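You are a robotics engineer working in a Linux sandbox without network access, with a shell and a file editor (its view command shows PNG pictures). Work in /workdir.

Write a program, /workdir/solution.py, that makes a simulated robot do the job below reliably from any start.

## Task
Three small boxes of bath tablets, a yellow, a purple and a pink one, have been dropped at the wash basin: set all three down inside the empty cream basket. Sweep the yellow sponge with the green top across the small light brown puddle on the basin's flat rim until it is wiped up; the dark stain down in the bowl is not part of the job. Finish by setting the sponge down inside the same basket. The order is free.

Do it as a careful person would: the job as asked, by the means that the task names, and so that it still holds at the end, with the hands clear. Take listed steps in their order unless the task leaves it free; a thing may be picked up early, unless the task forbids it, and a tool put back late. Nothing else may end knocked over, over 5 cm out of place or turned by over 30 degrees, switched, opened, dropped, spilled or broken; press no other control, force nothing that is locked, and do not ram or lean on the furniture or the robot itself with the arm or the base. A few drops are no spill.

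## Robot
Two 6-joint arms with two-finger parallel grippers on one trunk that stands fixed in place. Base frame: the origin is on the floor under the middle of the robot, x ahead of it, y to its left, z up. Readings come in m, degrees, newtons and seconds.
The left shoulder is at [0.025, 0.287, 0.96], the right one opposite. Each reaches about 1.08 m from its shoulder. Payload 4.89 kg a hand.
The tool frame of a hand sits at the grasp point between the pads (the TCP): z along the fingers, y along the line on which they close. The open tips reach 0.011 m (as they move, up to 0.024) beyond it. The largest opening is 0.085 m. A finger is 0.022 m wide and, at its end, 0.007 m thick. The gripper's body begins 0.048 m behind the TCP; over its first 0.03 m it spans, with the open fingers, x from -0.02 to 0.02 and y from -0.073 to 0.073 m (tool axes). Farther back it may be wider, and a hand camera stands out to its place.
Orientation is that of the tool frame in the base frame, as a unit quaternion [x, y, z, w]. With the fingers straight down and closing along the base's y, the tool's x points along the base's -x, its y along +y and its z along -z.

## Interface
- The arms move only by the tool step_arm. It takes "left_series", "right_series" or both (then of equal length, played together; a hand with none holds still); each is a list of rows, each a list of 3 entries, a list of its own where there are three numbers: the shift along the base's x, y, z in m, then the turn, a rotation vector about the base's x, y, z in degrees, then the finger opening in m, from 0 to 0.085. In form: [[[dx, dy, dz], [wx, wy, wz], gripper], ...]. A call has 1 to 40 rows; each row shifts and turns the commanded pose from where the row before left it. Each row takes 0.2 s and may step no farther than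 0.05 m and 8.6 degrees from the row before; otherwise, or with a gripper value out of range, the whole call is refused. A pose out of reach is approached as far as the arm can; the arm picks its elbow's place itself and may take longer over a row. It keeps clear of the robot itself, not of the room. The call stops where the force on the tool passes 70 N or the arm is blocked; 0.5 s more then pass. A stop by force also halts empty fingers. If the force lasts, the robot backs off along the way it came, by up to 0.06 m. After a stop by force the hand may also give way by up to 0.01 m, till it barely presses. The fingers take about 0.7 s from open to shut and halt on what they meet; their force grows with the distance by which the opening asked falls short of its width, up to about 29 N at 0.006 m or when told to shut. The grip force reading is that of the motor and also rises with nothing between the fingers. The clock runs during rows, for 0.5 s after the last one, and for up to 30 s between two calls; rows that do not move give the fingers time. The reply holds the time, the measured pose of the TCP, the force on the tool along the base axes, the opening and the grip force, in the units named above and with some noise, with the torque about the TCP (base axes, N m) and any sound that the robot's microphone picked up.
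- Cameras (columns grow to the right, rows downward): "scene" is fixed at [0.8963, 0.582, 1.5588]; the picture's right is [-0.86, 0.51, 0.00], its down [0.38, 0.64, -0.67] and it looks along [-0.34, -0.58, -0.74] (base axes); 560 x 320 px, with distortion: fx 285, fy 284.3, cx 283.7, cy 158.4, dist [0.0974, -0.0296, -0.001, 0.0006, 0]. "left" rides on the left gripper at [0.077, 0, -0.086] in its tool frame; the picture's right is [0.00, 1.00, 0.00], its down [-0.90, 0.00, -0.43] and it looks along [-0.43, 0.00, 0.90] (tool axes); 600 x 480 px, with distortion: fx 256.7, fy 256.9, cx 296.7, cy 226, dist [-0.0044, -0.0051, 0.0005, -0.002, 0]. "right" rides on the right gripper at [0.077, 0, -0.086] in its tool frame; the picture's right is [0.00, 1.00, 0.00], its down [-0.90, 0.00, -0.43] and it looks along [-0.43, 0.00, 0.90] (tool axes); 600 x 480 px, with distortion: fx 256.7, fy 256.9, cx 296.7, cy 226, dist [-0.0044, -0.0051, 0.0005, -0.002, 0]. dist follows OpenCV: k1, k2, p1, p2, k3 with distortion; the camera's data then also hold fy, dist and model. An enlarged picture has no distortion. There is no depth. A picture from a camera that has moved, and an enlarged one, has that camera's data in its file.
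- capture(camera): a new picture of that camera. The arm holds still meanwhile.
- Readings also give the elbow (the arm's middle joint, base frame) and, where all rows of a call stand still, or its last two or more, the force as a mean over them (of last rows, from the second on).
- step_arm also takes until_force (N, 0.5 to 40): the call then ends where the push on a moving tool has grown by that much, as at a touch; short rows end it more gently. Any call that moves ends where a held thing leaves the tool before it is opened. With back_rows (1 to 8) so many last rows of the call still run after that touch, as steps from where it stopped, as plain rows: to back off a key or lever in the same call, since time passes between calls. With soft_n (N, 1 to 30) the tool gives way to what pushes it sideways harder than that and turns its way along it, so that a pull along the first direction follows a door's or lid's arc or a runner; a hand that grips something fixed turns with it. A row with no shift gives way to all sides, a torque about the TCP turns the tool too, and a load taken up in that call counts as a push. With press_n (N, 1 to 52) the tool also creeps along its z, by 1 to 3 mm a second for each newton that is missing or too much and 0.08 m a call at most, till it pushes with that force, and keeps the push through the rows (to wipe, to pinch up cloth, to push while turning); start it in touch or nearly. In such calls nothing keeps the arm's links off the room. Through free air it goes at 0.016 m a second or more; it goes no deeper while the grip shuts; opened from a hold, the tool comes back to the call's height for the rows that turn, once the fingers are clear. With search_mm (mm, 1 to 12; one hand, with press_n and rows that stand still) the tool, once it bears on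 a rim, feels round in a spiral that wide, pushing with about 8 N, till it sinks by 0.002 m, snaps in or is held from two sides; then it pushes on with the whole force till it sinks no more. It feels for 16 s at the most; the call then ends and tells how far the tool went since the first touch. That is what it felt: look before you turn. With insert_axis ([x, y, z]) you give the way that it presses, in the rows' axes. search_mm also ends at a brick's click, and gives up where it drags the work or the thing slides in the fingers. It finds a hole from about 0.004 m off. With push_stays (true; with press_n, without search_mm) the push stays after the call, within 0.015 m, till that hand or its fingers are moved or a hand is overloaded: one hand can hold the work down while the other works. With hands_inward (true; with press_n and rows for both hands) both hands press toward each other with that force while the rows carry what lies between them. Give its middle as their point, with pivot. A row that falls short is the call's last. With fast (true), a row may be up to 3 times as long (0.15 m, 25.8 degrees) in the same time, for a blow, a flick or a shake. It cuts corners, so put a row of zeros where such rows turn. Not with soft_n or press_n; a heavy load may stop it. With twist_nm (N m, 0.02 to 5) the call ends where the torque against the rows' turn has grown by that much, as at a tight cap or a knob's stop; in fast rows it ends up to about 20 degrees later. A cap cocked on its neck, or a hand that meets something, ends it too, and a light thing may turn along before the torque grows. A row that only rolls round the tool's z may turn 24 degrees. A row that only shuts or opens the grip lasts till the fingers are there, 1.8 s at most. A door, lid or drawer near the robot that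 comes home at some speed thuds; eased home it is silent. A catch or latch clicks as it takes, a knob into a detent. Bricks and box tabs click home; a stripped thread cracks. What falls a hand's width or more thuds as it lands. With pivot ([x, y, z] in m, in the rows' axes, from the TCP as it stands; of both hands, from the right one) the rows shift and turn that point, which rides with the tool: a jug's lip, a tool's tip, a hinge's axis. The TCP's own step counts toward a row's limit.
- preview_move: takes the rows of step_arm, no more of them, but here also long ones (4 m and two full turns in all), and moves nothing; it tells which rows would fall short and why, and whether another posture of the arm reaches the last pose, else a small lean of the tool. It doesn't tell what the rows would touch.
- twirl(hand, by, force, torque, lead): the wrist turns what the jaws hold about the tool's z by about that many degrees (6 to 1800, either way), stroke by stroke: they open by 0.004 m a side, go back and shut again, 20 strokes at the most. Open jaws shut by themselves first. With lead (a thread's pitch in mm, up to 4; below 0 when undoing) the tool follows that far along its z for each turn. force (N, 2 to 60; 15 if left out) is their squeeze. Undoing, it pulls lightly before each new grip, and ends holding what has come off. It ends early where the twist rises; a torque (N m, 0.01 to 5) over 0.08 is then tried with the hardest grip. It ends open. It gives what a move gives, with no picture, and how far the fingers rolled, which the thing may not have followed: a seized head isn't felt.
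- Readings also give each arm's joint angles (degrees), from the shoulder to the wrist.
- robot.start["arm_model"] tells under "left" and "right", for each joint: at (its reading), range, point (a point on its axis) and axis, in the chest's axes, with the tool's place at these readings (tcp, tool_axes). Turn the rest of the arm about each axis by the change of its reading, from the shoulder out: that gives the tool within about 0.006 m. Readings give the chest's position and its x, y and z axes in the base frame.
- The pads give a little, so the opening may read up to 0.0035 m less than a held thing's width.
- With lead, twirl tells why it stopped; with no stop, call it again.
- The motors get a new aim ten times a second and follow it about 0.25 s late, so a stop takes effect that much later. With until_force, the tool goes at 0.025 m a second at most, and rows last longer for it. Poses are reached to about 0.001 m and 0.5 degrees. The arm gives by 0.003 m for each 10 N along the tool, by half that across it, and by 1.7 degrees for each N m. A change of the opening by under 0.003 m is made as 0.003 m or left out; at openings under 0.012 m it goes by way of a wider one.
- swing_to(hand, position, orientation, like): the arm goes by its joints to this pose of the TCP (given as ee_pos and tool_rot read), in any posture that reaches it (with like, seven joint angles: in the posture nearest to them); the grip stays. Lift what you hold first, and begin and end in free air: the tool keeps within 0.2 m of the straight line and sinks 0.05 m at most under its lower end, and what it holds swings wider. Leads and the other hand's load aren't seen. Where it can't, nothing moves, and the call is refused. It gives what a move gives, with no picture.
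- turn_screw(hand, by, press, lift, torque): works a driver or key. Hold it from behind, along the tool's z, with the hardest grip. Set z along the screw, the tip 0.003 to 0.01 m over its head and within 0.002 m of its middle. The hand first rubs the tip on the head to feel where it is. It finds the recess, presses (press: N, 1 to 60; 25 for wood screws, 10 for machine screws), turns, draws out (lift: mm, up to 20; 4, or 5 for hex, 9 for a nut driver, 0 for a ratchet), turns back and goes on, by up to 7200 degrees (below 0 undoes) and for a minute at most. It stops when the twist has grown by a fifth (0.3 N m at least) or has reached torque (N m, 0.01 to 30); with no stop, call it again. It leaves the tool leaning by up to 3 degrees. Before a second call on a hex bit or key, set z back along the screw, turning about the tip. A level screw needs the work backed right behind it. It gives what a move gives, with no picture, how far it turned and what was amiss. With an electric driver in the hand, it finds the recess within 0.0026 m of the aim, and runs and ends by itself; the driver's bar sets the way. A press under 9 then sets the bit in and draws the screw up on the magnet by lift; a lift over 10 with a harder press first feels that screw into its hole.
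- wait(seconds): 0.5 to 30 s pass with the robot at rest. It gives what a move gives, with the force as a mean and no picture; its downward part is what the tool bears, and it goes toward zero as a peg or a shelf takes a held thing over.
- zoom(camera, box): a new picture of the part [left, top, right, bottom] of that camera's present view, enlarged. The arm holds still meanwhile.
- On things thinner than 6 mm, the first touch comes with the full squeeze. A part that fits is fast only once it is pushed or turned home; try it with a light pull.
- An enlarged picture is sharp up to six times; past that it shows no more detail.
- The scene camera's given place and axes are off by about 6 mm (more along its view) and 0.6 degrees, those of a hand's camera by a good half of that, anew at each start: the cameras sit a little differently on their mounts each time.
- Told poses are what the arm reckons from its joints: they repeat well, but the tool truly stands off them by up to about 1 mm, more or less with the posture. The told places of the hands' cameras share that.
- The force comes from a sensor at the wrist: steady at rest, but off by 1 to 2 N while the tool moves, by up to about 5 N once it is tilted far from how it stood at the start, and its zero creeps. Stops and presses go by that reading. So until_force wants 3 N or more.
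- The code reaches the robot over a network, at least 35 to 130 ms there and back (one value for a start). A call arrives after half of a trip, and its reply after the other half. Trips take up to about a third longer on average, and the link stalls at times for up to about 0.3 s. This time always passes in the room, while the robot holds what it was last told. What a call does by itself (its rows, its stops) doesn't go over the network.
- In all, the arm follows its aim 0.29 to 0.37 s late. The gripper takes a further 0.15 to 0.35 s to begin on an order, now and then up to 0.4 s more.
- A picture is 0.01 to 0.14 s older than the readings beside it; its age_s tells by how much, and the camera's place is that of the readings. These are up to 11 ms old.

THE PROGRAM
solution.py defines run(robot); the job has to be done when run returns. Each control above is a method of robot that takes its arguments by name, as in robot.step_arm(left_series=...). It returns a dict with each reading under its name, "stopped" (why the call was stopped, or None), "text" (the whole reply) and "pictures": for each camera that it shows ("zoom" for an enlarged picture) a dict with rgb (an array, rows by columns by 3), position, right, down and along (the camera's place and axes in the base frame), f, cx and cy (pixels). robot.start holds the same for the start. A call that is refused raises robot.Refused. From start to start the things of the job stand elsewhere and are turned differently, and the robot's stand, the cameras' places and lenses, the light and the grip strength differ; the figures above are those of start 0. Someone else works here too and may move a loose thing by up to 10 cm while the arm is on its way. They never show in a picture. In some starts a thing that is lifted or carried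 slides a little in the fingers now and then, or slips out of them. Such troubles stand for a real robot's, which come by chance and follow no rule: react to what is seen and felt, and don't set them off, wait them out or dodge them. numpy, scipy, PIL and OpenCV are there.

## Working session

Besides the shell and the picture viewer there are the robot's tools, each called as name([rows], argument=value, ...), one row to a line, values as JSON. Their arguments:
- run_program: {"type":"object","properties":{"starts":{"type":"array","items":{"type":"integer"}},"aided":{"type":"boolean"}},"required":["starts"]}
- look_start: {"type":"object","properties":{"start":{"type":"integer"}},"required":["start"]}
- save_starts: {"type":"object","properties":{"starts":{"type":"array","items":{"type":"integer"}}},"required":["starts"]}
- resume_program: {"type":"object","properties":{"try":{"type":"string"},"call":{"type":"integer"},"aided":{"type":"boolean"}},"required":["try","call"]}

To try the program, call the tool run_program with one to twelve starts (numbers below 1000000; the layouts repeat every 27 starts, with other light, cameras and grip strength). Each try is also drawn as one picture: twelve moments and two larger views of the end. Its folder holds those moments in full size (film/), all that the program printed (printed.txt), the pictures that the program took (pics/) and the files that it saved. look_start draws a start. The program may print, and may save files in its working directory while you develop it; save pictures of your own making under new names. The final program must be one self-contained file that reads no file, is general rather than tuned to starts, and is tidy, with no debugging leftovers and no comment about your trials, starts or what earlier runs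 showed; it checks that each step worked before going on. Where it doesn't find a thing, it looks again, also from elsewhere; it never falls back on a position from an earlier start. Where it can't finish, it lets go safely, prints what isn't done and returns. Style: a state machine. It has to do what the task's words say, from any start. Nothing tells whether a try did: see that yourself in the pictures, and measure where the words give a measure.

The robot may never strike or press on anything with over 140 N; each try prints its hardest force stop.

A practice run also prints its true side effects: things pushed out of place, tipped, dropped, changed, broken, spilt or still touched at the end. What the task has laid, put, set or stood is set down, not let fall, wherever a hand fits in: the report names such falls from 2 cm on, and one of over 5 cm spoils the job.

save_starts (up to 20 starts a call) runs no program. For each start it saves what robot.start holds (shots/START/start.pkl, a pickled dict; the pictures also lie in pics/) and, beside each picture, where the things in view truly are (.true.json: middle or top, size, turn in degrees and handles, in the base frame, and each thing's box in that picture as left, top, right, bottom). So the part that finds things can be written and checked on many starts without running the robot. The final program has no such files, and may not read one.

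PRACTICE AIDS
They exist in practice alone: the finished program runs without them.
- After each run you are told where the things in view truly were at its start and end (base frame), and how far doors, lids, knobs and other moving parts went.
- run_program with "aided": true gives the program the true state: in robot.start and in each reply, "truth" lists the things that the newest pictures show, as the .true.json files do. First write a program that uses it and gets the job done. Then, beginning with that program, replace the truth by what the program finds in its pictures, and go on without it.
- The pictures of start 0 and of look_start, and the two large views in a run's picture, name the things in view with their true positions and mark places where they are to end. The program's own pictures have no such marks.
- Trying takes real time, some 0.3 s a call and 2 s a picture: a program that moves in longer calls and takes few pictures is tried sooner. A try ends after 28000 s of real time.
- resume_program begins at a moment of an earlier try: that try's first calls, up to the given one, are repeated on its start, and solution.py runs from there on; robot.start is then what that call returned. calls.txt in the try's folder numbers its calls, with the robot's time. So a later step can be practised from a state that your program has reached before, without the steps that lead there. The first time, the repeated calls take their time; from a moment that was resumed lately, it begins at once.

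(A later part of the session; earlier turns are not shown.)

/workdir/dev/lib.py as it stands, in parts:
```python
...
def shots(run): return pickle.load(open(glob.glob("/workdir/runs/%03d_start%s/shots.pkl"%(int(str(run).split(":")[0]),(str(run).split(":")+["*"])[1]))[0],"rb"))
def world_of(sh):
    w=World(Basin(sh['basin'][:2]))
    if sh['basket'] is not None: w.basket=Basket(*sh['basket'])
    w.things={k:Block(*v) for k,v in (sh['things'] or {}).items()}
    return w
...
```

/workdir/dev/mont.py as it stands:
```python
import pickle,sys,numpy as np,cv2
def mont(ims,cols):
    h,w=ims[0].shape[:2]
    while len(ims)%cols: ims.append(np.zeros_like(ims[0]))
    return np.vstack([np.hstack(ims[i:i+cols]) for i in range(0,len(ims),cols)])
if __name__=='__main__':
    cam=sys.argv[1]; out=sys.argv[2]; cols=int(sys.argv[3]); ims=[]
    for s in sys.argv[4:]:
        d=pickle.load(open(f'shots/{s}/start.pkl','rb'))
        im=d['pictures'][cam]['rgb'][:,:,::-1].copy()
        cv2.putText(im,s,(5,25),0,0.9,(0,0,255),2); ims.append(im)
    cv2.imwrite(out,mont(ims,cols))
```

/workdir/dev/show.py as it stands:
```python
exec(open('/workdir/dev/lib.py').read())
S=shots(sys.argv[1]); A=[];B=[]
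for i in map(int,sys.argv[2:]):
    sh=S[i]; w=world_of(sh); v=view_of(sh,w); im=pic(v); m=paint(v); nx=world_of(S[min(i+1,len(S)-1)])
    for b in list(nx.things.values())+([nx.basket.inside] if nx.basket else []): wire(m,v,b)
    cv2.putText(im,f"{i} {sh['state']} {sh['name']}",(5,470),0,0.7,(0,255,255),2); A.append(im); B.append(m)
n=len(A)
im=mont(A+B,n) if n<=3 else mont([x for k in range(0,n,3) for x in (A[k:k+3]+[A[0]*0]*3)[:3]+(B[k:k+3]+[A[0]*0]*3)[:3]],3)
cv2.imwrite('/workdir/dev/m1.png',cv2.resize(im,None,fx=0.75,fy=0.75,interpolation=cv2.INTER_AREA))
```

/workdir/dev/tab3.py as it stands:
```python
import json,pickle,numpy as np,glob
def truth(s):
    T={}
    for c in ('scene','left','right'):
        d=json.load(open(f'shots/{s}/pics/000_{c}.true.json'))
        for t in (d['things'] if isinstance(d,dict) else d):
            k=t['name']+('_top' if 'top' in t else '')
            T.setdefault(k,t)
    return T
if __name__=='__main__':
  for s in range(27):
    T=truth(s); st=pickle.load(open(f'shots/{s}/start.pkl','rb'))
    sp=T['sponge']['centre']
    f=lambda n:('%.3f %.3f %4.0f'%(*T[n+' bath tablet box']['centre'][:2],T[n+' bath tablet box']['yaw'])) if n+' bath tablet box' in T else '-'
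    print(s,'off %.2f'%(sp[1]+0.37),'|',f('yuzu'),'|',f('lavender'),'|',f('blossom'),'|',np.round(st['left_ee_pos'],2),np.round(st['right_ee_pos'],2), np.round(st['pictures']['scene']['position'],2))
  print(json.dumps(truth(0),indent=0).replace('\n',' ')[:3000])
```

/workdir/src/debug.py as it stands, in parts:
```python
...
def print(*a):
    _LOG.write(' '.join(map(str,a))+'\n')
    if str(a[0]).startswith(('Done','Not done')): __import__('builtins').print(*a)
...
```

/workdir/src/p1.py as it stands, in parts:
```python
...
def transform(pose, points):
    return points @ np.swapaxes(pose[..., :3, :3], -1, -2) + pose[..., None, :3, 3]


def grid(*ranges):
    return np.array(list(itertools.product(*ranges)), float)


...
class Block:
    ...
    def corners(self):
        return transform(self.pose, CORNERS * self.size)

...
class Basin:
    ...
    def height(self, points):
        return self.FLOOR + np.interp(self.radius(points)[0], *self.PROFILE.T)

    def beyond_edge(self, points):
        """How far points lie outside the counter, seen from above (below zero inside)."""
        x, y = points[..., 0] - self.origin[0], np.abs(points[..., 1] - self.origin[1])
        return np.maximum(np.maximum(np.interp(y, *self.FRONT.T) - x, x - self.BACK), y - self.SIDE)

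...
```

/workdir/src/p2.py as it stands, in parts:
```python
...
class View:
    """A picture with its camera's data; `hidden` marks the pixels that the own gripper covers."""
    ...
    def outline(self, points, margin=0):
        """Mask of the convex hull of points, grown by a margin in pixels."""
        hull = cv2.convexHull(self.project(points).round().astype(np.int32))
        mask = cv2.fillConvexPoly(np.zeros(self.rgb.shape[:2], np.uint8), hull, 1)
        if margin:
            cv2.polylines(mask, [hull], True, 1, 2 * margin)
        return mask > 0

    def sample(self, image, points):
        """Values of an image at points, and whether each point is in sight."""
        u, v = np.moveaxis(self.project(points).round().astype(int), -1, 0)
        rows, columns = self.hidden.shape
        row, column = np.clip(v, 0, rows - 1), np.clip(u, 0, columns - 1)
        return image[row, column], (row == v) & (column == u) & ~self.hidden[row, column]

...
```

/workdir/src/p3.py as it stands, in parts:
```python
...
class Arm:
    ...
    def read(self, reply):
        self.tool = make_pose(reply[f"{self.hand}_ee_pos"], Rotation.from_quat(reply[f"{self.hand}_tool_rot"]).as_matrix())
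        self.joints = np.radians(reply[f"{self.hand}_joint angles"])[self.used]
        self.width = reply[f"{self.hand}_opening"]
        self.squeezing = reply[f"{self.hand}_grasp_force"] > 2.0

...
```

```bash
cd /workdir && cat runs/012_start4/log.txt; ls runs/012_start4 runs/012_start4/* | head -40
```

```text
[0s cpu 0] SURVEY  
   basin [ 0.773 -0.125] 1.61
   #0 basket 0.92 [0.778 0.253 5.475] err [ 3. -2.] -0.5
   basin [ 0.777 -0.121] 1.63
[10s cpu 1] CHOOSE  
[10s cpu 1] PLAN yellow box 
[10s cpu 1] APPROACH yellow box left room 9 lean 22 w 0.06 camup False
   #2 thing yellow box 0.95 [ 0.833 -0.096  0.673] thin-elev 0 err [ 1 -1  0] true tilt 0 dyaw -0
[14s cpu 2] PLAN yellow box 
[14s cpu 3] APPROACH yellow box left room 10 lean 16 w 0.06 camup False
   #3 thing yellow box 0.96 [ 0.833 -0.096  0.673] thin-elev 0 err [ 1 -1  0] true tilt 0 dyaw -0
[17s cpu 3] GRASP yellow box 
   #4 thing yellow box 0.94 [ 0.834 -0.096  0.673] thin-elev 0 err [ 2 -1  0] true tilt 0 dyaw -0
   #5 held yellow box 0.96 [ 0.833 -0.097  0.757] thin-elev 0 err [ 1 -1  2] g 6.5 w 0.0544 adj [-0. -0.  0.] 0
[27s cpu 3] CARRY yellow box 
   #6 held yellow box 0.95 [0.713 0.028 0.757] thin-elev 1 err [2 0 0] g 6.5 w 0.0544 adj [ 1. -1.  1.] 1
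[38s cpu 5] SET_DOWN yellow box [0.712 0.029 0.673] uv [-0.087 -0.216] lean 15 w 0.0544
   .. left t 44.6 [0.7101, 0.0274, 0.6973] F [-0.1, -1.3, 2.2] w 0.0544 g 6.9 stopped in row 10 (left hand): TOUCH the row's line, as far along as the tool got
   #7 thing yellow box 0.96 [0.712 0.029 0.672] thin-elev 0 err [ 3  1 -1]
[50s cpu 5] CHOOSE yellow box 
[50s cpu 5] PLAN yellow box 
[50s cpu 6] APPROACH yellow box left room 10 lean 30 w 0.06 camup False
   #8 thing yellow box 0.95 [0.712 0.029 0.672] thin-elev 0 err [ 3  1 -1]
[52s cpu 6] GRASP yellow box 
   #9 thing yellow box 0.93 [0.712 0.029 0.672] thin-elev 0 err [ 3  1 -1]
   #10 held yellow box 0.93 [0.713 0.029 0.754] thin-elev 1 err [ 2  1 -2] g 6.2 w 0.0544 adj [-0. -1.  1.] 1
[62s cpu 6] CARRY yellow box 
   #11 held yellow box 0.82 [0.828 0.297 0.907] thin-elev 1 err [ 2  1 -2] g 6.0 w 0.0544 adj [ 1. -0.  0.] 0
   #11 basket 0.60 None 
   #12 basket 0.92 [0.777 0.255 6.138] err [2. 0.] 0.1
carry, yellow box: the basket is not where it was
[78s cpu 7] RECOVER yellow box 
   #13 held yellow box 0.91 [0.755 0.228 0.998] thin-elev 29 err [ 3 -1 -2] g 5.9 w 0.054 adj [-2.  0. -1.] 1
[78s cpu 7] CARRY yellow box 
   #14 held yellow box 0.82 [0.827 0.299 0.908] thin-elev 1 err [1 0 0] g 5.8 w 0.054 adj [ 2. -0. -1.] 1
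   #14 basket 0.60 None 
   #15 basket 0.93 [0.777 0.255 6.283] err [2. 0.] 0.3
carry, yellow box: the basket is not where it was
[93s cpu 8] RECOVER yellow box 
   #16 held yellow box 0.93 [0.754 0.228 0.999] thin-elev 29 err [ 2 -1 -1] g 5.5 w 0.054 adj [-2.  0.  2.] 2
[93s cpu 8] CARRY yellow box 
   #17 held yellow box 0.82 [0.826 0.3   0.907] thin-elev 1 err [ 1  1 -1] g 5.9 w 0.054 adj [ 1. -0. -0.] 1
   #17 basket 0.60 None 
   #18 basket 0.92 [0.777 0.255 6.174] err [2. 0.] 0.2
carry, yellow box: the basket is not where it was
[107s cpu 10] RECOVER yellow box 
   #19 held yellow box 0.90 [0.756 0.228 0.997] thin-elev 27 err [ 3 -1 -2] g 5.5 w 0.054 adj [-3.  0.  2.] 3
[107s cpu 10] CARRY yellow box 
   #20 held yellow box 0.79 [0.826 0.298 0.909] thin-elev 2 err [2 1 0] g 5.3 w 0.054 adj [ 2. -0. -2.] 1
   #20 basket 0.60 None 
   #21 basket 0.93 [0.777 0.255 6.381] err [2. 0.] 0.4
carry, yellow box: the basket is not where it was
[122s cpu 10] RECOVER yellow box 
   #22 held yellow box 0.92 [0.755 0.228 0.998] thin-elev 25 err [ 2 -1 -1] g 5.4 w 0.054 adj [-1.  0.  2.] 3
[122s cpu 11] CARRY yellow box 
   #23 held yellow box 0.78 [0.827 0.297 0.909] thin-elev 0 err [ 2 -1  1] g 5.1 w 0.054 adj [ 3.  0. -2.] 0
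   #23 basket 0.60 None 
   #24 basket 0.93 [0.777 0.255 6.432] err [2. 0.] 0.4
carry, yellow box: the basket is not where it was
[137s cpu 12] RECOVER yellow box 
   #25 held yellow box 0.92 [0.753 0.229 0.999] thin-elev 25 err [ 1 -1  0] g 5.4 w 0.054 adj [-2.  1.  1.] 1
[137s cpu 12] CARRY yellow box 
   #26 held yellow box 0.79 [0.827 0.297 0.908] thin-elev 1 err [ 1 -1  1] g 5.2 w 0.054 adj [ 2. -1. -1.] 1
   #26 basket 0.60 None 
   #27 basket 0.93 [0.777 0.255 6.244] err [ 2. -0.] 0.2
carry, yellow box: the basket is not where it was
[152s cpu 13] RECOVER yellow box 
   #28 held yellow box 0.92 [0.754 0.229 0.998] thin-elev 25 err [ 0 -1  0] g 5.6 w 0.054 adj [-1.  0.  1.] 1
[152s cpu 13] CARRY yellow box 
   #29 held yellow box 0.78 [0.827 0.296 0.909] thin-elev 0 err [2 0 0] g 4.9 w 0.054 adj [ 0. -1. -1.] 1
   #29 basket 0.60 None 
   #30 basket 0.93 [0.777 0.255 6.313] err [ 2. -0.] 0.3
carry, yellow box: the basket is not where it was
[167s cpu 15] RECOVER yellow box 
   #31 held yellow box 0.91 [0.753 0.23  0.998] thin-elev 25 err [ 0  0 -1] g 5.3 w 0.054 adj [-1.  1.  1.] 0
   .. left t 183.5 [0.7686, -0.0609, 0.6886] F [1.4, 0.5, 2.2] w 0.0544 g 5.9 stopped in row 4 (left hand): TOUCH the row's line, as far along as the tool got
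[190s cpu 15] CHOOSE yellow box 
[190s cpu 15] PLAN purple box 
[190s cpu 15] APPROACH purple box left room 10 lean 22 w 0.06 camup False
   #32 thing pink box 0.67 [ 0.786 -0.247  0.648] thin-elev 47 err [-10  -9 -25] true tilt 0 dyaw -77
   #32 thing purple box 0.96 [ 0.731 -0.114  0.673] thin-elev 0 err [ 2 -2  0]
[194s cpu 16] PLAN purple box 
[194s cpu 16] APPROACH purple box left room 10 lean 22 w 0.06 camup False
   #33 thing pink box 0.78 [ 0.786 -0.247  0.648] thin-elev 47 err [-10  -9 -25] true tilt 0 dyaw -77
   #33 thing purple box 0.96 [ 0.731 -0.114  0.673] thin-elev 0 err [ 2 -2  0]
[196s cpu 16] GRASP purple box 
   #34 thing purple box 0.91 [ 0.732 -0.112  0.673] thin-elev 0 err [3 0 0]
   #35 held purple box 0.91 [ 0.733 -0.113  0.758] thin-elev 0 err [ 1 -1  1] g 6.8 w 0.0544 adj [-1. -2. -1.] 0
[206s cpu 17] CARRY purple box 
   #36 held purple box 0.91 [0.826 0.298 0.907] thin-elev 0 err [2 0 1] g 7.1 w 0.0544 adj [-0. -0. -0.] 0
   #36 basket 0.60 None 
   #37 basket 0.90 [0.777 0.255 6.426] err [2. 0.] 0.4
carry, purple box: the basket is not where it was
[223s cpu 18] RECOVER purple box 
   #38 held purple box 0.91 [0.758 0.227 0.999] thin-elev 22 err [ 1 -2  2] g 6.4 w 0.0544 adj [-1.  0. -0.] 1
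[223s cpu 18] CARRY purple box 
   #39 held purple box 0.91 [0.827 0.298 0.907] thin-elev 1 err [2 0 2] g 6.9 w 0.0544 adj [ 1. -0.  0.] 0
   #39 basket 0.60 None 
   #40 basket 0.90 [0.777 0.255 6.338] err [2. 0.] 0.3
carry, purple box: the basket is not where it was
[238s cpu 19] RECOVER purple box 
   #41 held purple box 0.91 [0.759 0.227 0.999] thin-elev 21 err [ 2 -2  2] g 6.9 w 0.0544 adj [-1. -0.  0.] 0
[238s cpu 19] CARRY purple box 
   #42 held purple box 0.90 [0.831 0.301 0.907] thin-elev 1 err [2 1 2] g 6.3 w 0.0544 adj [ 1. -0.  1.] 1
   #42 basket 0.60 None 
   #43 basket 0.91 [0.777 0.255 6.214] err [ 2. -0.] 0.2
carry, purple box: the basket is not where it was
[252s cpu 21] RECOVER purple box 
   #44 held purple box 0.91 [0.759 0.227 0.998] thin-elev 22 err [ 1 -1  2] g 6.5 w 0.0544 adj [-0. -0. -1.] 0
[252s cpu 21] CARRY purple box 
   #45 held purple box 0.90 [0.827 0.296 0.907] thin-elev 1 err [2 0 1] g 6.2 w 0.0544 adj [ 1. -0.  0.] 1
   #45 basket 0.60 None 
   #46 basket 0.90 [0.777 0.255 6.151] err [ 2. -0.] 0.2
carry, purple box: the basket is not where it was
[267s cpu 22] RECOVER purple box 
   #47 held purple box 0.91 [0.758 0.227 0.997] thin-elev 21 err [ 1 -2  1] g 6.7 w 0.0544 adj [-1. -0. -0.] 0
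[267s cpu 22] CARRY purple box 
   #48 held purple box 0.91 [0.832 0.299 0.908] thin-elev 0 err [3 0 2] g 6.2 w 0.054 adj [ 1. -0.  0.] 0
   #48 basket 0.60 None 
   #49 basket 0.90 [0.777 0.255 6.272] err [ 2. -0.] 0.3
carry, purple box: the basket is not where it was
[281s cpu 23] RECOVER purple box 
   #50 held purple box 0.91 [0.759 0.226 0.996] thin-elev 18 err [ 2 -3  1] g 6.4 w 0.0544 adj [-2.  0.  1.] 3
[281s cpu 23] CARRY purple box 
   #51 held purple box 0.91 [ 0.687 -0.174  0.758] thin-elev 2 err [ 2 -2  2] g 5.7 w 0.054 adj [ 3. -0. -1.] 2
[294s cpu 26] SET_DOWN purple box [ 0.687 -0.171  0.673] uv [-0.136 -0.414] lean 19 w 0.054
   .. left t 299.9 [0.684, -0.1738, 0.6966] F [0.9, -0.4, 2.6] w 0.0544 g 6.6 stopped in row 9 (left hand): TOUCH the row's line, as far along as the tool got
   #52 thing purple box 0.95 [ 0.687 -0.171  0.673] thin-elev 0 err [2 0 0]
[305s cpu 26] CHOOSE purple box 
[305s cpu 26] PLAN purple box 
[305s cpu 26] APPROACH purple box left room 10 lean 22 w 0.06 camup True
   #53 thing purple box 0.91 [ 0.687 -0.171  0.673] thin-elev 0 err [2 0 0]
[308s cpu 27] GRASP purple box 
   #54 thing purple box 0.95 [ 0.688 -0.17   0.673] thin-elev 0 err [3 1 0]
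   #55 held purple box 0.96 [ 0.687 -0.172  0.758] thin-elev 1 err [0 1 2] g 6.4 w 0.0544 adj [ 1. -0. -0.] 1
[318s cpu 27] CARRY purple box 
   #56 held purple box 0.87 [0.827 0.295 0.909] thin-elev 11 err [ 1 -7  4] g 6.0 w 0.054 adj [-5.  0. -3.] 11
   #56 basket 0.82 [0.77  0.252 5.698] err [-5. -3.] -0.3
[333s cpu 28] CARRY purple box 
   #57 held purple box 0.94 [0.82  0.296 0.908] thin-elev 1 err [ 1 -5  2] g 5.1 w 0.054 adj [2. 0. 1.] 2
   #57 basket 0.71 [0.77  0.254 6.279] err [-5. -1.] 0.3
[337s cpu 28] SET_DOWN purple box [0.82  0.296 0.823] uv [0.054 0.037] lean 32 w 0.054
   .. left t 343.1 [0.82, 0.2934, 0.8471] F [0.3, -1.0, 2.0] w 0.054 g 6.2 stopped in row 8 (left hand): TOUCH the row's line, as far along as the tool got
   #58 thing purple box 0.93 [0.818 0.305 0.823] thin-elev 0 err [ 1 -2 -1]
[348s cpu 28] CHOOSE purple box 
[348s cpu 28] PLAN pink box 
[348s cpu 29] APPROACH pink box left room 12 lean 22 w 0.022 camup False
   #59 thing pink box 0.76 [ 0.798 -0.239  0.673] thin-elev 0 err [ 2 -1  0] true tilt 0 dyaw 0
[357s cpu 29] GRASP pink box 
   #60 thing pink box 0.87 [ 0.798 -0.239  0.673] thin-elev 0 err [ 2 -1  0] true tilt 0 dyaw 0
   #61 held pink box 0.85 [ 0.801 -0.24   0.753] thin-elev 0 err [ 4 -2 -4] g 6.0 w 0.0159 adj [ 0. -0.  5.] 3
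[367s cpu 29] CARRY pink box 
   #62 held pink box 0.89 [ 0.687 -0.168  0.761] thin-elev 0 err [ 2 -1 -1] g 5.4 w 0.0159 adj [ 2.  1. -4.] 1
[372s cpu 30] SET_DOWN pink box [ 0.687 -0.171  0.673] uv [-0.129 -0.413] lean 18 w 0.0159
   .. left t 379.2 [0.6869, -0.171, 0.6999] F [1.1, -0.2, 3.8] w 0.0159 g 5.6 stopped in row 11 (left hand): TOUCH the row's line, as far along as the tool got
   #63 thing pink box 0.55 [ 0.684 -0.169  0.673] thin-elev 0 err [0 1 0]
set_down, pink box: it is not where it was set down
[384s cpu 30] RECOVER pink box 
[384s cpu 30] CHOOSE pink box 
   #64 thing pink box 0.59 [ 0.684 -0.173  0.673] thin-elev 0 err [ 0 -3  0]
   #65 thing pink box 0.91 [ 0.681 -0.174  0.673] thin-elev 0 err [-3 -4  0]
[395s cpu 31] PLAN pink box 
[395s cpu 31] APPROACH pink box left room 12 lean 16 w 0.06 camup True
   #66 thing pink box 0.64 [ 0.688 -0.17   0.673] thin-elev 0 err [4 0 0]
[401s cpu 32] PLAN pink box 
[401s cpu 32] APPROACH pink box left room 12 lean 16 w 0.06 camup True
   #67 thing pink box 0.60 [ 0.688 -0.17   0.673] thin-elev 0 err [4 0 0]
approach, pink box: it is not where it was
[403s cpu 32] RECOVER pink box 
[403s cpu 32] CHOOSE pink box 
   #68 thing pink box 0.64 [ 0.683 -0.173  0.673] thin-elev 0 err [-1 -3  0]
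[409s cpu 32] PLAN pink box 
[409s cpu 32] APPROACH pink box left room 12 lean 16 w 0.06 camup True
   #69 thing pink box 0.65 [ 0.688 -0.171  0.673] thin-elev 0 err [ 4 -1  0]
[412s cpu 33] PLAN pink box 
[412s cpu 33] APPROACH pink box left room 12 lean 16 w 0.06 camup True
   #70 thing pink box 0.61 [ 0.688 -0.171  0.673] thin-elev 0 err [ 4 -1  0]
[414s cpu 33] GRASP pink box 
   #71 thing pink box 0.64 [ 0.687 -0.17   0.673] thin-elev 0 err [3 0 0]
   #72 held pink box 0.95 [ 0.687 -0.172  0.757] thin-elev 1 err [4 1 1] g 6.1 w 0.054 adj [ 1. -0.  1.] 1
[425s cpu 34] CARRY pink box 
   #73 held pink box 0.91 [0.824 0.263 0.906] thin-elev 4 err [ 1 -5  0] g 5.3 w 0.054 adj [-1.  0.  0.] 3
   #73 basket 0.81 [0.773 0.254 6.011] err [-2. -1.] 0.0
[436s cpu 34] SET_DOWN pink box [0.826 0.264 0.823] uv [0.054 0.005] lean 20 w 0.054
   .. left t 442.7 [0.8276, 0.26, 0.8486] F [0.2, -0.5, 2.2] w 0.054 g 6.3 stopped in row 10 (left hand): TOUCH the row's line, as far along as the tool got
   #74 thing pink box 0.83 [0.826 0.268 0.823] thin-elev 0 err [ 1 -4 -1]
[448s cpu 34] CHOOSE pink box 
   #75 thing sponge 0.94 [ 0.749 -0.471  0.806] thin-elev 90 err [-1 -1  0] true tilt 0
   #75 puddle rim [(999, array([ 0.613, -0.501]), array([ 0.685, -0.425]))] 16549
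[458s cpu 35] PLAN sponge 
[458s cpu 35] APPROACH sponge right room 12 lean 30 w 0.06 camup True
   #76 thing sponge 0.94 [ 0.75  -0.472  0.806] thin-elev 90 err [ 0 -2  0] true tilt 0
[461s cpu 35] GRASP sponge 
   #77 thing sponge 0.88 [ 0.75  -0.472  0.806] thin-elev 90 err [ 0 -2  0] true tilt 0
   #78 held sponge 0.93 [ 0.748 -0.473  0.883] thin-elev 84 err [-1 -1 -1] true tilt 0 g 4.7 w 0.0437 adj [-2.  1.  8.] 6
[471s cpu 36] WIPE sponge 
   route right [0, 9] least 7
   .. right t 477.4 [0.7113, -0.4448, 0.8261] F [0.0, -1.2, 3.8] w 0.044 g 5.8 stopped in row 18 (right hand): TOUCH the row's line, as far along as the tool got
   .. right t 483.6 [0.7104, -0.443, 0.8228] F [-2.3, -0.5, 5.8] w 0.044 g 6.4 
   .. right t 490.0 [0.7109, -0.4601, 0.8227] F [-2.0, -0.4, 6.2] w 0.044 g 6.9 
   #79 held sponge 0.97 [ 0.711 -0.471  0.857] thin-elev 90 err [-1 -1 -1] true tilt 6 g 4.7 w 0.0437 adj [ 0. -0.  0.] 0
[492s cpu 36] CARRY sponge 
   #80 held sponge 0.88 [ 0.712 -0.221  0.745] thin-elev 90 err [-1 -2  0] true tilt 6 g 4.8 w 0.0437 adj [ 0. -0. -0.] 0
[499s cpu 37] CARRY sponge 
   #81 held sponge 0.96 [ 0.712 -0.221  0.745] thin-elev 89 err [-1 -1  0] true tilt 6 g 4.9 w 0.0437 adj [ 0.  0. -0.] 1
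[502s cpu 38] CARRY sponge 
   #82 held sponge 0.96 [ 0.711 -0.222  0.743] thin-elev 90 err [-2 -1 -1] true tilt 5 g 5.0 w 0.0437 adj [0. 0. 1.] 0
[505s cpu 39] CARRY sponge 
   #83 held sponge 0.95 [ 0.712 -0.221  0.744] thin-elev 90 err [-2  0 -1] true tilt 5 g 4.7 w 0.0437 adj [-0. -0.  0.] 0
[508s cpu 40] CARRY sponge 
   #84 held sponge 0.95 [ 0.712 -0.221  0.744] thin-elev 89 err [-3  1 -1] true tilt 5 g 5.0 w 0.0437 adj [ 0. -0.  0.] 0
[514s cpu 40] SET_DOWN sponge [ 0.712 -0.221  0.659] uv [-0.111 -0.466] lean 36 w 0.0437
   .. right t 520.5 [0.7242, -0.2216, 0.6795] F [-0.8, 1.0, 3.6] w 0.044 g 5.5 stopped in row 12 (right hand): TOUCH the row's line, as far along as the tool got
   #85 thing sponge 0.89 [ 0.715 -0.221  0.659] thin-elev 90 err [-1  0  0] true tilt 0
[526s cpu 41] CHOOSE sponge 
   #86 thing sponge 0.84 [ 0.717 -0.226  0.659] thin-elev 90 err [ 1 -5  0] true tilt 0
   #86 puddle rim [] 18990
[534s cpu 42] PLAN sponge 
[534s cpu 42] APPROACH sponge left room 11 lean 16 w 0.06 camup True
   #87 thing sponge 0.89 [ 0.717 -0.222  0.659] thin-elev 90 err [ 1 -1  0] true tilt 0
[548s cpu 43] PLAN sponge 
[548s cpu 43] APPROACH sponge left room 11 lean 16 w 0.06 camup True
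   #88 thing sponge 0.90 [ 0.717 -0.222  0.659] thin-elev 90 err [ 1 -1  0] true tilt 0
[550s cpu 43] GRASP sponge 
   #89 thing sponge 0.90 [ 0.734 -0.222  0.688] thin-elev 0 err [18 -1 29] true tilt 0
grasp, sponge: it is not between the fingers
[555s cpu 43] RECOVER sponge 
[558s cpu 44] CHOOSE sponge 
   #90 thing sponge 0.92 [ 0.718 -0.225  0.659] thin-elev 90 err [ 2 -4  0] true tilt 0
[569s cpu 44] PLAN sponge 
[569s cpu 44] APPROACH sponge left room 11 lean 16 w 0.06 camup True
   #91 thing sponge 0.89 [ 0.717 -0.222  0.659] thin-elev 90 err [ 1 -1  0] true tilt 0
[578s cpu 44] PLAN sponge 
[578s cpu 45] APPROACH sponge left room 11 lean 16 w 0.06 camup True
   #92 thing sponge 0.90 [ 0.718 -0.222  0.659] thin-elev 90 err [ 2 -1  0] true tilt 0
[580s cpu 45] GRASP sponge 
   #93 thing sponge 0.90 [ 0.735 -0.222  0.688] thin-elev 0 err [19 -1 29] true tilt 0
grasp, sponge: it is not between the fingers
[584s cpu 45] RECOVER sponge 
[588s cpu 45] CHOOSE sponge 
   #94 thing sponge 0.93 [ 0.717 -0.225  0.659] thin-elev 90 err [ 1 -4  0] true tilt 0
[598s cpu 46] PLAN sponge 
[598s cpu 46] APPROACH sponge left room 11 lean 16 w 0.06 camup True
   #95 thing sponge 0.89 [ 0.717 -0.222  0.659] thin-elev 90 err [ 1 -1  0] true tilt 0
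[607s cpu 46] PLAN sponge 
[607s cpu 47] APPROACH sponge left room 11 lean 16 w 0.06 camup True
   #96 thing sponge 0.90 [ 0.717 -0.222  0.659] thin-elev 90 err [ 1 -1  0] true tilt 0
[609s cpu 47] GRASP sponge 
   #97 thing sponge 0.88 [ 0.735 -0.222  0.688] thin-elev 0 err [19 -1 29] true tilt 0
grasp, sponge: it is not between the fingers
[614s cpu 47] RECOVER sponge 
[617s cpu 47] CHOOSE sponge 
   #98 thing sponge 0.93 [ 0.718 -0.225  0.659] thin-elev 90 err [ 2 -4  0] true tilt 0
[627s cpu 48] PLAN sponge 
[627s cpu 48] APPROACH sponge left room 11 lean 16 w 0.06 camup True
   #99 thing sponge 0.89 [ 0.718 -0.222  0.659] thin-elev 90 err [ 2 -1  0] true tilt 0
[636s cpu 48] PLAN sponge 
[636s cpu 49] APPROACH sponge left room 11 lean 16 w 0.06 camup True
   #100 thing sponge 0.90 [ 0.718 -0.221  0.659] thin-elev 90 err [2 0 0] true tilt 0
[638s cpu 49] GRASP sponge 
   #101 thing sponge 0.89 [ 0.734 -0.222  0.688] thin-elev 0 err [18 -1 29] true tilt 0
grasp, sponge: it is not between the fingers
[643s cpu 49] RECOVER sponge 
[646s cpu 49] CHOOSE sponge 
   #102 thing sponge 0.93 [ 0.718 -0.225  0.659] thin-elev 90 err [ 2 -4  0] true tilt 0
[656s cpu 50] PLAN sponge 
[656s cpu 50] APPROACH sponge left room 11 lean 16 w 0.06 camup True
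   #103 thing sponge 0.88 [ 0.718 -0.222  0.659] thin-elev 90 err [ 2 -1  0] true tilt 0
[665s cpu 50] PLAN sponge 
[665s cpu 50] APPROACH sponge left room 11 lean 16 w 0.06 camup True
   #104 thing sponge 0.90 [ 0.718 -0.222  0.659] thin-elev 90 err [ 2 -1  0] true tilt 0
[667s cpu 51] GRASP sponge 
   #105 thing sponge 0.89 [ 0.734 -0.222  0.688] thin-elev 0 err [18 -1 29] true tilt 0
grasp, sponge: it is not between the fingers
[672s cpu 51] RECOVER sponge 
[675s cpu 51] CHOOSE sponge 
   #106 thing sponge 0.93 [ 0.717 -0.225  0.659] thin-elev 90 err [ 1 -4  0] true tilt 0
[686s cpu 52] PLAN sponge 
[686s cpu 52] APPROACH sponge left room 11 lean 16 w 0.06 camup True
   #107 thing sponge 0.89 [ 0.717 -0.221  0.659] thin-elev 90 err [1 0 0] true tilt 0
[695s cpu 52] PLAN sponge 
[695s cpu 52] APPROACH sponge left room 11 lean 16 w 0.06 camup True
   #108 thing sponge 0.90 [ 0.717 -0.221  0.659] thin-elev 90 err [1 0 0] true tilt 0
[697s cpu 53] GRASP sponge 
   #109 thing sponge 0.90 [ 0.735 -0.222  0.688] thin-elev 0 err [19 -1 29] true tilt 0
grasp, sponge: it is not between the fingers
[702s cpu 53] RECOVER sponge 
[705s cpu 53] CHOOSE sponge 
   #110 thing sponge 0.93 [ 0.716 -0.224  0.659] thin-elev 90 err [ 0 -3  0] true tilt 0
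[715s cpu 54] PLAN sponge 
[715s cpu 54] APPROACH sponge left room 11 lean 16 w 0.06 camup True
   #111 thing sponge 0.87 [ 0.718 -0.222  0.659] thin-elev 90 err [ 2 -1  0] true tilt 0
[724s cpu 54] PLAN sponge 
[724s cpu 54] APPROACH sponge left room 11 lean 16 w 0.06 camup True
   #112 thing sponge 0.90 [ 0.717 -0.221  0.659] thin-elev 90 err [1 0 0] true tilt 0
[726s cpu 55] GRASP sponge 
   #113 thing sponge 0.88 [ 0.735 -0.222  0.688] thin-elev 0 err [19 -1 29] true tilt 0
grasp, sponge: it is not between the fingers
[731s cpu 55] RECOVER sponge 
[734s cpu 55] CHOOSE sponge 
[734s cpu 55] INSPECT  
   #114 basket 0.89 [0.777 0.253 5.61 ] err [ 2. -2.] -0.4
   #114 thing sponge 0.96 [ 0.714 -0.21   0.673] thin-elev 0 err [-2 11 14] true tilt 0
Not done: the yellow box is not set down in the basket; the sponge is not set down in the basket.
runs/012_start4/calls.txt
runs/012_start4/film.png
runs/012_start4/log.txt
runs/012_start4/printed.txt
runs/012_start4/shots.pkl
runs/012_start4/solution.py

runs/012_start4:
calls.txt
film
film.png
log.txt
pics
printed.txt
shots.pkl
solution.py

runs/012_start4/film:
00_0s.png
01_27s.png
02_57s.png
03_100s.png
04_130s.png
05_167s.png
06_223s.png
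07_281s.png
08_348s.png
09_484s.png
10_607s.png
11_749s.png

runs/012_start4/pics:
000_left.json
000_left.png
000_right.json
000_right.png
000_scene.json
000_scene.png
004_left.json
004_left.png
```

```bash
cd /workdir && python dev/show.py 12:4 11 63 67 89 58 74
```

```text
(no output)
```

View /workdir/dev/m1.png

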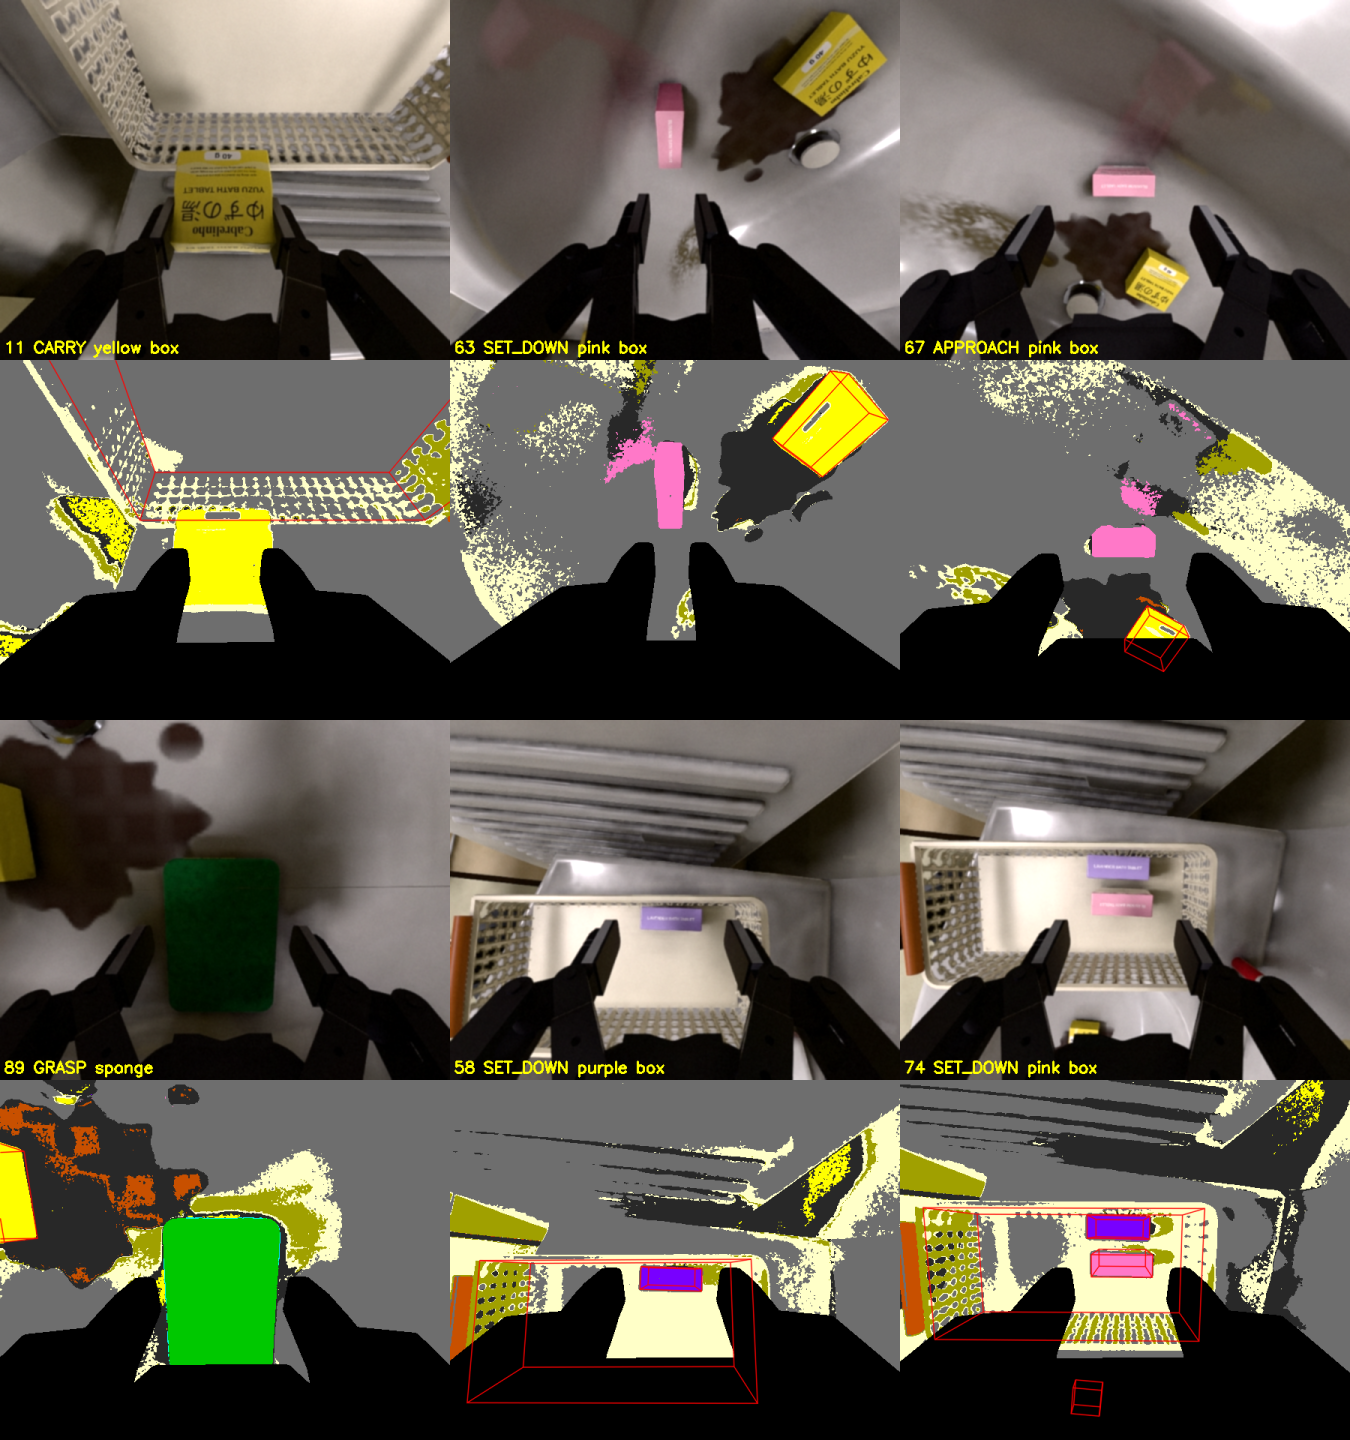

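```bash
cd /workdir && cat > dev/b1.py <<'EOF'
exec(open('/workdir/dev/lib.py').read())
for run in sys.argv[1:]:
    S=shots(run); print(run)
    last=None
    for i,sh in enumerate(S[:70]):
        key=(sh['state'],sh['name'])
        if key==last or sh['state']=='RECOVER': continue
        last=key
        w=world_of(sh); v=View(sh['picture'],sh['tool'],sh['width']); basin=w.basin
        spots = grid(np.arange(-0.24, 0.22, 0.01), np.arange(-0.48, 0.49, 0.01), [0]) + basin.origin
        spots = spots[basin.beyond_edge(spots) < 0]; spots[:, 2] = basin.height(spots)
        rgb, seen = v.sample(v.rgb, spots)
        if w.basket: seen &= ~v.sample(v.outline(w.basket.inside.corners(), 8), spots)[0]
        r=rgb[seen]+1; o=''
        if len(r)>3: o=f'basin n {len(r):4d} {np.median(r/r.mean(1,keepdims=True),0)} lvl {np.median(r.mean(1)):.0f}'
        allm=v.rgb.reshape(-1,3).mean(0)
        o+=f'  all {allm/allm.mean()} {allm.mean():.0f}'
        if w.basket:
            p=transform(w.basket.pose,grid(np.arange(-0.1,0.1,0.01),np.arange(-0.05,0.05,0.01),[0])); rgb,seen=v.sample(v.rgb,p); r=rgb[seen]+1
            if len(r)>30 and sh['tool'][1,3]>basin.origin[1]+0.25: o+=f'  floor {np.median(r/r.mean(1,keepdims=True),0)} {np.median(r.mean(1)):.0f}'
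        print(i,sh['hand'][0],sh['state'][:5],o)
EOF
python dev/b1.py 12:1 | head -40
```

```text
12:1
0 l SURVE basin n 2426 [1.02  0.999 0.983] lvl 151  all [1.036 1.001 0.963] 97
2 l APPRO basin n 1132 [1.014 0.997 0.99 ] lvl 130  all [1.027 0.988 0.984] 87
4 l GRASP basin n  637 [1.016 0.997 0.988] lvl 136  all [1.042 0.993 0.964] 94
6 l CARRY basin n  983 [1.026 0.996 0.979] lvl 110  all [1.054 0.995 0.951] 78
7 l SET_D basin n  992 [1.024 0.997 0.979] lvl 99  all [1.044 0.988 0.968] 71
8 l APPRO basin n  748 [1.02  0.997 0.985] lvl 107  all [1.032 0.992 0.976] 78
9 l GRASP basin n  360 [1.042 0.998 0.968] lvl 82  all [1.07  1.003 0.927] 56
11 l CARRY basin n  157 [1.018 1.001 0.981] lvl 110  all [1.058 1.017 0.925] 77  floor [1.056 1.023 0.924] 164
12 l SET_D basin n  131 [1.018 0.999 0.984] lvl 100  all [1.052 1.014 0.935] 78  floor [1.054 1.021 0.925] 178
13 l APPRO basin n 1005 [1.021 0.997 0.982] lvl 99  all [1.032 0.986 0.982] 72
14 l GRASP basin n  505 [1.022 0.996 0.981] lvl 88  all [1.036 0.972 0.992] 60
16 l CARRY basin n  284 [1.011 0.998 0.991] lvl 138  all [1.053 1.008 0.939] 71  floor [1.049 1.016 0.935] 158
26 l SET_D basin n  117 [1.022 1.002 0.975] lvl 84  all [1.053 1.012 0.936] 73  floor [1.047 1.015 0.938] 167
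27 l APPRO basin n 1007 [1.015 0.998 0.987] lvl 117  all [1.028 0.989 0.983] 88
29 l GRASP basin n  660 [1.017 0.995 0.985] lvl 109  all [1.045 0.978 0.977] 80
31 l CARRY basin n  306 [1.011 0.999 0.991] lvl 125  all [1.058 0.996 0.946] 80  floor [1.054 1.019 0.928] 158
32 l SET_D basin n  379 [1.011 0.999 0.991] lvl 141  all [1.048 1.001 0.951] 91  floor [1.057 1.018 0.927] 169
33 r CHOOS basin n 1523 [0.98  1.    1.019] lvl 118  all [0.985 1.014 1.001] 84
34 r APPRO basin n  560 [0.981 1.002 1.006] lvl 68  all [0.955 1.016 1.029] 70
35 r GRASP basin n  483 [0.978 1.003 1.007] lvl 75  all [0.963 1.024 1.013] 62
37 r WIPE basin n  414 [0.979 1.009 0.985] lvl 52  all [0.975 1.03  0.994] 73
38 r CARRY basin n  500 [0.977 1.005 0.998] lvl 103  all [0.971 1.029 0.999] 81
39 r SET_D basin n  520 [0.98  1.003 1.012] lvl 108  all [0.976 1.015 1.009] 83
40 r CHOOS basin n 1556 [0.979 0.999 1.021] lvl 115  all [0.986 1.005 1.009] 80
41 l APPRO basin n  694 [1.018 1.001 0.969] lvl 83  all [1.021 1.017 0.962] 60
43 l GRASP basin n  363 [1.02  1.006 0.96 ] lvl 83  all [1.001 1.045 0.954] 60
45 l CARRY basin n  139 [1.016 1.004 0.974] lvl 115  all [1.047 1.035 0.918] 71  floor [0.426 1.771 0.813] 38
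46 l SET_D basin n  117 [1.019 1.    0.981] lvl 108  all [1.052 1.026 0.922] 65  floor [0.989 1.116 0.823] 38
47 l INSPE basin n 1765 [1.011 0.998 0.991] lvl 148  all [1.029 1.007 0.964] 90  floor [1.063 1.027 0.89 ] 107
```

```bash
cd /workdir && python dev/b1.py 12:4 12:9 12:6 | grep -E "floor|^12|SURV" | head -40; cat runs/012_start4/pics/004_left.json | head -c 900
```

```text
12:4
0 l SURVE basin n 2433 [1.048 0.985 0.971] lvl 130  all [1.062 0.988 0.95 ] 91
11 l CARRY basin n   41 [1.084 1.004 0.919] lvl 65  all [1.102 1.016 0.882] 81  floor [1.076 1.005 0.919] 167
36 l CARRY basin n   51 [1.066 0.994 0.942] lvl 75  all [1.08  0.992 0.928] 89  floor [1.074 1.004 0.922] 177
56 l CARRY basin n  159 [1.037 0.984 0.98 ] lvl 112  all [1.074 0.989 0.937] 71  floor [1.061 0.962 0.971] 132
58 l SET_D basin n  142 [1.04  0.983 0.978] lvl 98  all [1.076 0.994 0.929] 77  floor [1.073 1.003 0.923] 173
12:9
0 l SURVE basin n 2444 [1.032 0.999 0.969] lvl 125  all [1.042 1.002 0.956] 88
12 l CARRY basin n   39 [1.047 1.01  0.944] lvl 64  all [1.061 1.007 0.932] 79  floor [1.058 1.018 0.924] 163
36 l CARRY basin n  147 [1.019 0.999 0.982] lvl 106  all [1.062 1.017 0.92 ] 75  floor [1.06  1.02  0.921] 165
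37 l SET_D basin n  151 [1.021 0.999 0.979] lvl 91  all [1.059 1.015 0.927] 70  floor [1.06 1.02 0.92] 154
48 l CARRY basin n  181 [1.022 0.999 0.98 ] lvl 99  all [1.072 1.002 0.926] 76  floor [1.061 1.019 0.92 ] 157
49 l SET_D basin n  194 [1.021 0.999 0.981] lvl 109  all [1.067 1.008 0.925] 81  floor [1.062 1.016 0.922] 160
12:6
0 l SURVE basin n 2419 [1.017 0.995 0.986] lvl 137  all [1.027 0.997 0.976] 92
11 l CARRY basin n  162 [1.012 0.999 0.989] lvl 103  all [1.041 1.012 0.947] 75  floor [1.048 1.017 0.935] 168
12 l SET_D basin n  141 [1.011 0.997 0.992] lvl 87  all [1.038 1.009 0.953] 74  floor [1.048 1.016 0.936] 167
17 l CARRY basin n  259 [1.003 0.994 1.003] lvl 129  all [1.042 1.003 0.955] 74  floor [1.042 1.011 0.948] 158
28 l SET_D basin n  180 [1.007 0.995 0.999] lvl 110  all [1.042 1.007 0.951] 74  floor [1.047 1.014 0.939] 134
29 l APPRO basin n  459 [1.002 0.993 1.005] lvl 134  all [1.039 1.007 0.955] 73  floor [1.045 1.013 0.944] 159
41 l CARRY basin n  129 [1.012 0.996 0.992] lvl 80  all [1.06  0.993 0.948] 78  floor [1.048 1.013 0.94 ] 147
42 l SET_D basin n  147 [1.008 0.995 0.998] lvl 106  all [1.051 0.998 0.951] 77  floor [1.049 1.009 0.941] 135
55 l INSPE basin n 1752 [1.004 0.994 1.   ] lvl 136  all [1.025 1.    0.975] 89  floor [1.052 1.013 0.936] 156
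{"position": [0.6828, 0.2242, 1.1051], "right": [0.0022, 1.0, -0.0012], "down": [0.9025, -0.0014, 0.4308], "along": [0.4308, -0.002, -0.9025], "f": 256.7, "cx": 296.7, "cy": 226.0, "fy": 256.9, "dist": [-0.0044, -0.0051, 0.0005, -0.002, 0], "model": "radial", "age_s": 0.038}
```

```bash
cd /workdir && cat dev/tab3.py; python - <<'EOF'
exec(open('/workdir/dev/lib.py').read())
S=shots('12:4')
for i in (3,5,56,79,89):
    for k,t in S[i]['truth'].items():
        if ('box' in k and 'bath' in k and ('yuzu' in k or i==56)) or k=='sponge': print(i,k,{a:b for a,b in t.items() if a not in('name','boxes','box')})
EOF
```

```text
import json,pickle,numpy as np,glob
def truth(s):
    T={}
    for c in ('scene','left','right'):
        d=json.load(open(f'shots/{s}/pics/000_{c}.true.json'))
        for t in (d['things'] if isinstance(d,dict) else d):
            k=t['name']+('_top' if 'top' in t else '')
            T.setdefault(k,t)
    return T
if __name__=='__main__':
  for s in range(27):
    T=truth(s); st=pickle.load(open(f'shots/{s}/start.pkl','rb'))
    sp=T['sponge']['centre']
    f=lambda n:('%.3f %.3f %4.0f'%(*T[n+' bath tablet box']['centre'][:2],T[n+' bath tablet box']['yaw'])) if n+' bath tablet box' in T else '-'
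    print(s,'off %.2f'%(sp[1]+0.37),'|',f('yuzu'),'|',f('lavender'),'|',f('blossom'),'|',np.round(st['left_ee_pos'],2),np.round(st['right_ee_pos'],2), np.round(st['pictures']['scene']['position'],2))
  print(json.dumps(truth(0),indent=0).replace('\n',' ')[:3000])
3 yuzu bath tablet box {'centre': [0.832, -0.095, 0.673], 'size': [0.06, 0.022, 0.06], 'yaw': -123.0, 'tilt': 0, 'foot_top_z': [0.643, 0.703]}
3 sponge {'centre': [0.75, -0.47, 0.806], 'corners': [[0.78, -0.515, 0.793], [0.78, -0.425, 0.793], [0.72, -0.425, 0.793], [0.72, -0.515, 0.819]], 'top_z': 0.822}
5 yuzu bath tablet box {'centre': [0.832, -0.096, 0.755], 'corners': [[0.857, -0.077, 0.727], [0.84, -0.066, 0.727], [0.808, -0.115, 0.726], [0.824, -0.126, 0.726]], 'top_z': 0.785}
5 sponge {'centre': [0.75, -0.47, 0.806], 'size': [0.095, 0.065, 0.032], 'yaw': -90.0, 'tilt': 0, 'foot_top_z': [0.79, 0.822]}
56 yuzu bath tablet box {'centre': [0.781, -0.059, 0.654], 'corners': [[0.811, -0.088, 0.644], [0.809, -0.03, 0.664], [0.751, -0.031, 0.654], [0.753, -0.089, 0.664]], 'top_z': 0.665}
56 lavender bath tablet box {'centre': [0.826, 0.302, 0.905], 'corners': [[0.854, 0.292, 0.933], [0.853, 0.314, 0.881], [0.795, 0.31, 0.877], [0.796, 0.29, 0.877]], 'top_z': 0.936}
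56 blossom bath tablet box {'centre': [0.796, -0.238, 0.673], 'size': [0.06, 0.022, 0.06], 'yaw': -28.0, 'tilt': 0, 'foot_top_z': [0.643, 0.703]}
56 sponge {'centre': [0.75, -0.47, 0.806], 'corners': [[0.78, -0.515, 0.793], [0.78, -0.425, 0.793], [0.72, -0.425, 0.793], [0.72, -0.515, 0.819]], 'top_z': 0.822}
79 yuzu bath tablet box {'centre': [0.781, -0.059, 0.654], 'corners': [[0.811, -0.088, 0.644], [0.809, -0.03, 0.664], [0.751, -0.031, 0.654], [0.753, -0.089, 0.664]], 'top_z': 0.665}
79 sponge {'centre': [0.712, -0.47, 0.858], 'size': [0.095, 0.065, 0.032], 'yaw': -90.0, 'tilt': 6, 'foot_top_z': [0.837, 0.879]}
89 yuzu bath tablet box {'centre': [0.781, -0.059, 0.654], 'corners': [[0.811, -0.088, 0.644], [0.809, -0.03, 0.664], [0.751, -0.031, 0.654], [0.753, -0.089, 0.664]], 'top_z': 0.665}
89 sponge {'centre': [0.716, -0.221, 0.659], 'size': [0.095, 0.065, 0.032], 'yaw': 179.0, 'tilt': 0, 'foot_top_z': [0.643, 0.675]}
```

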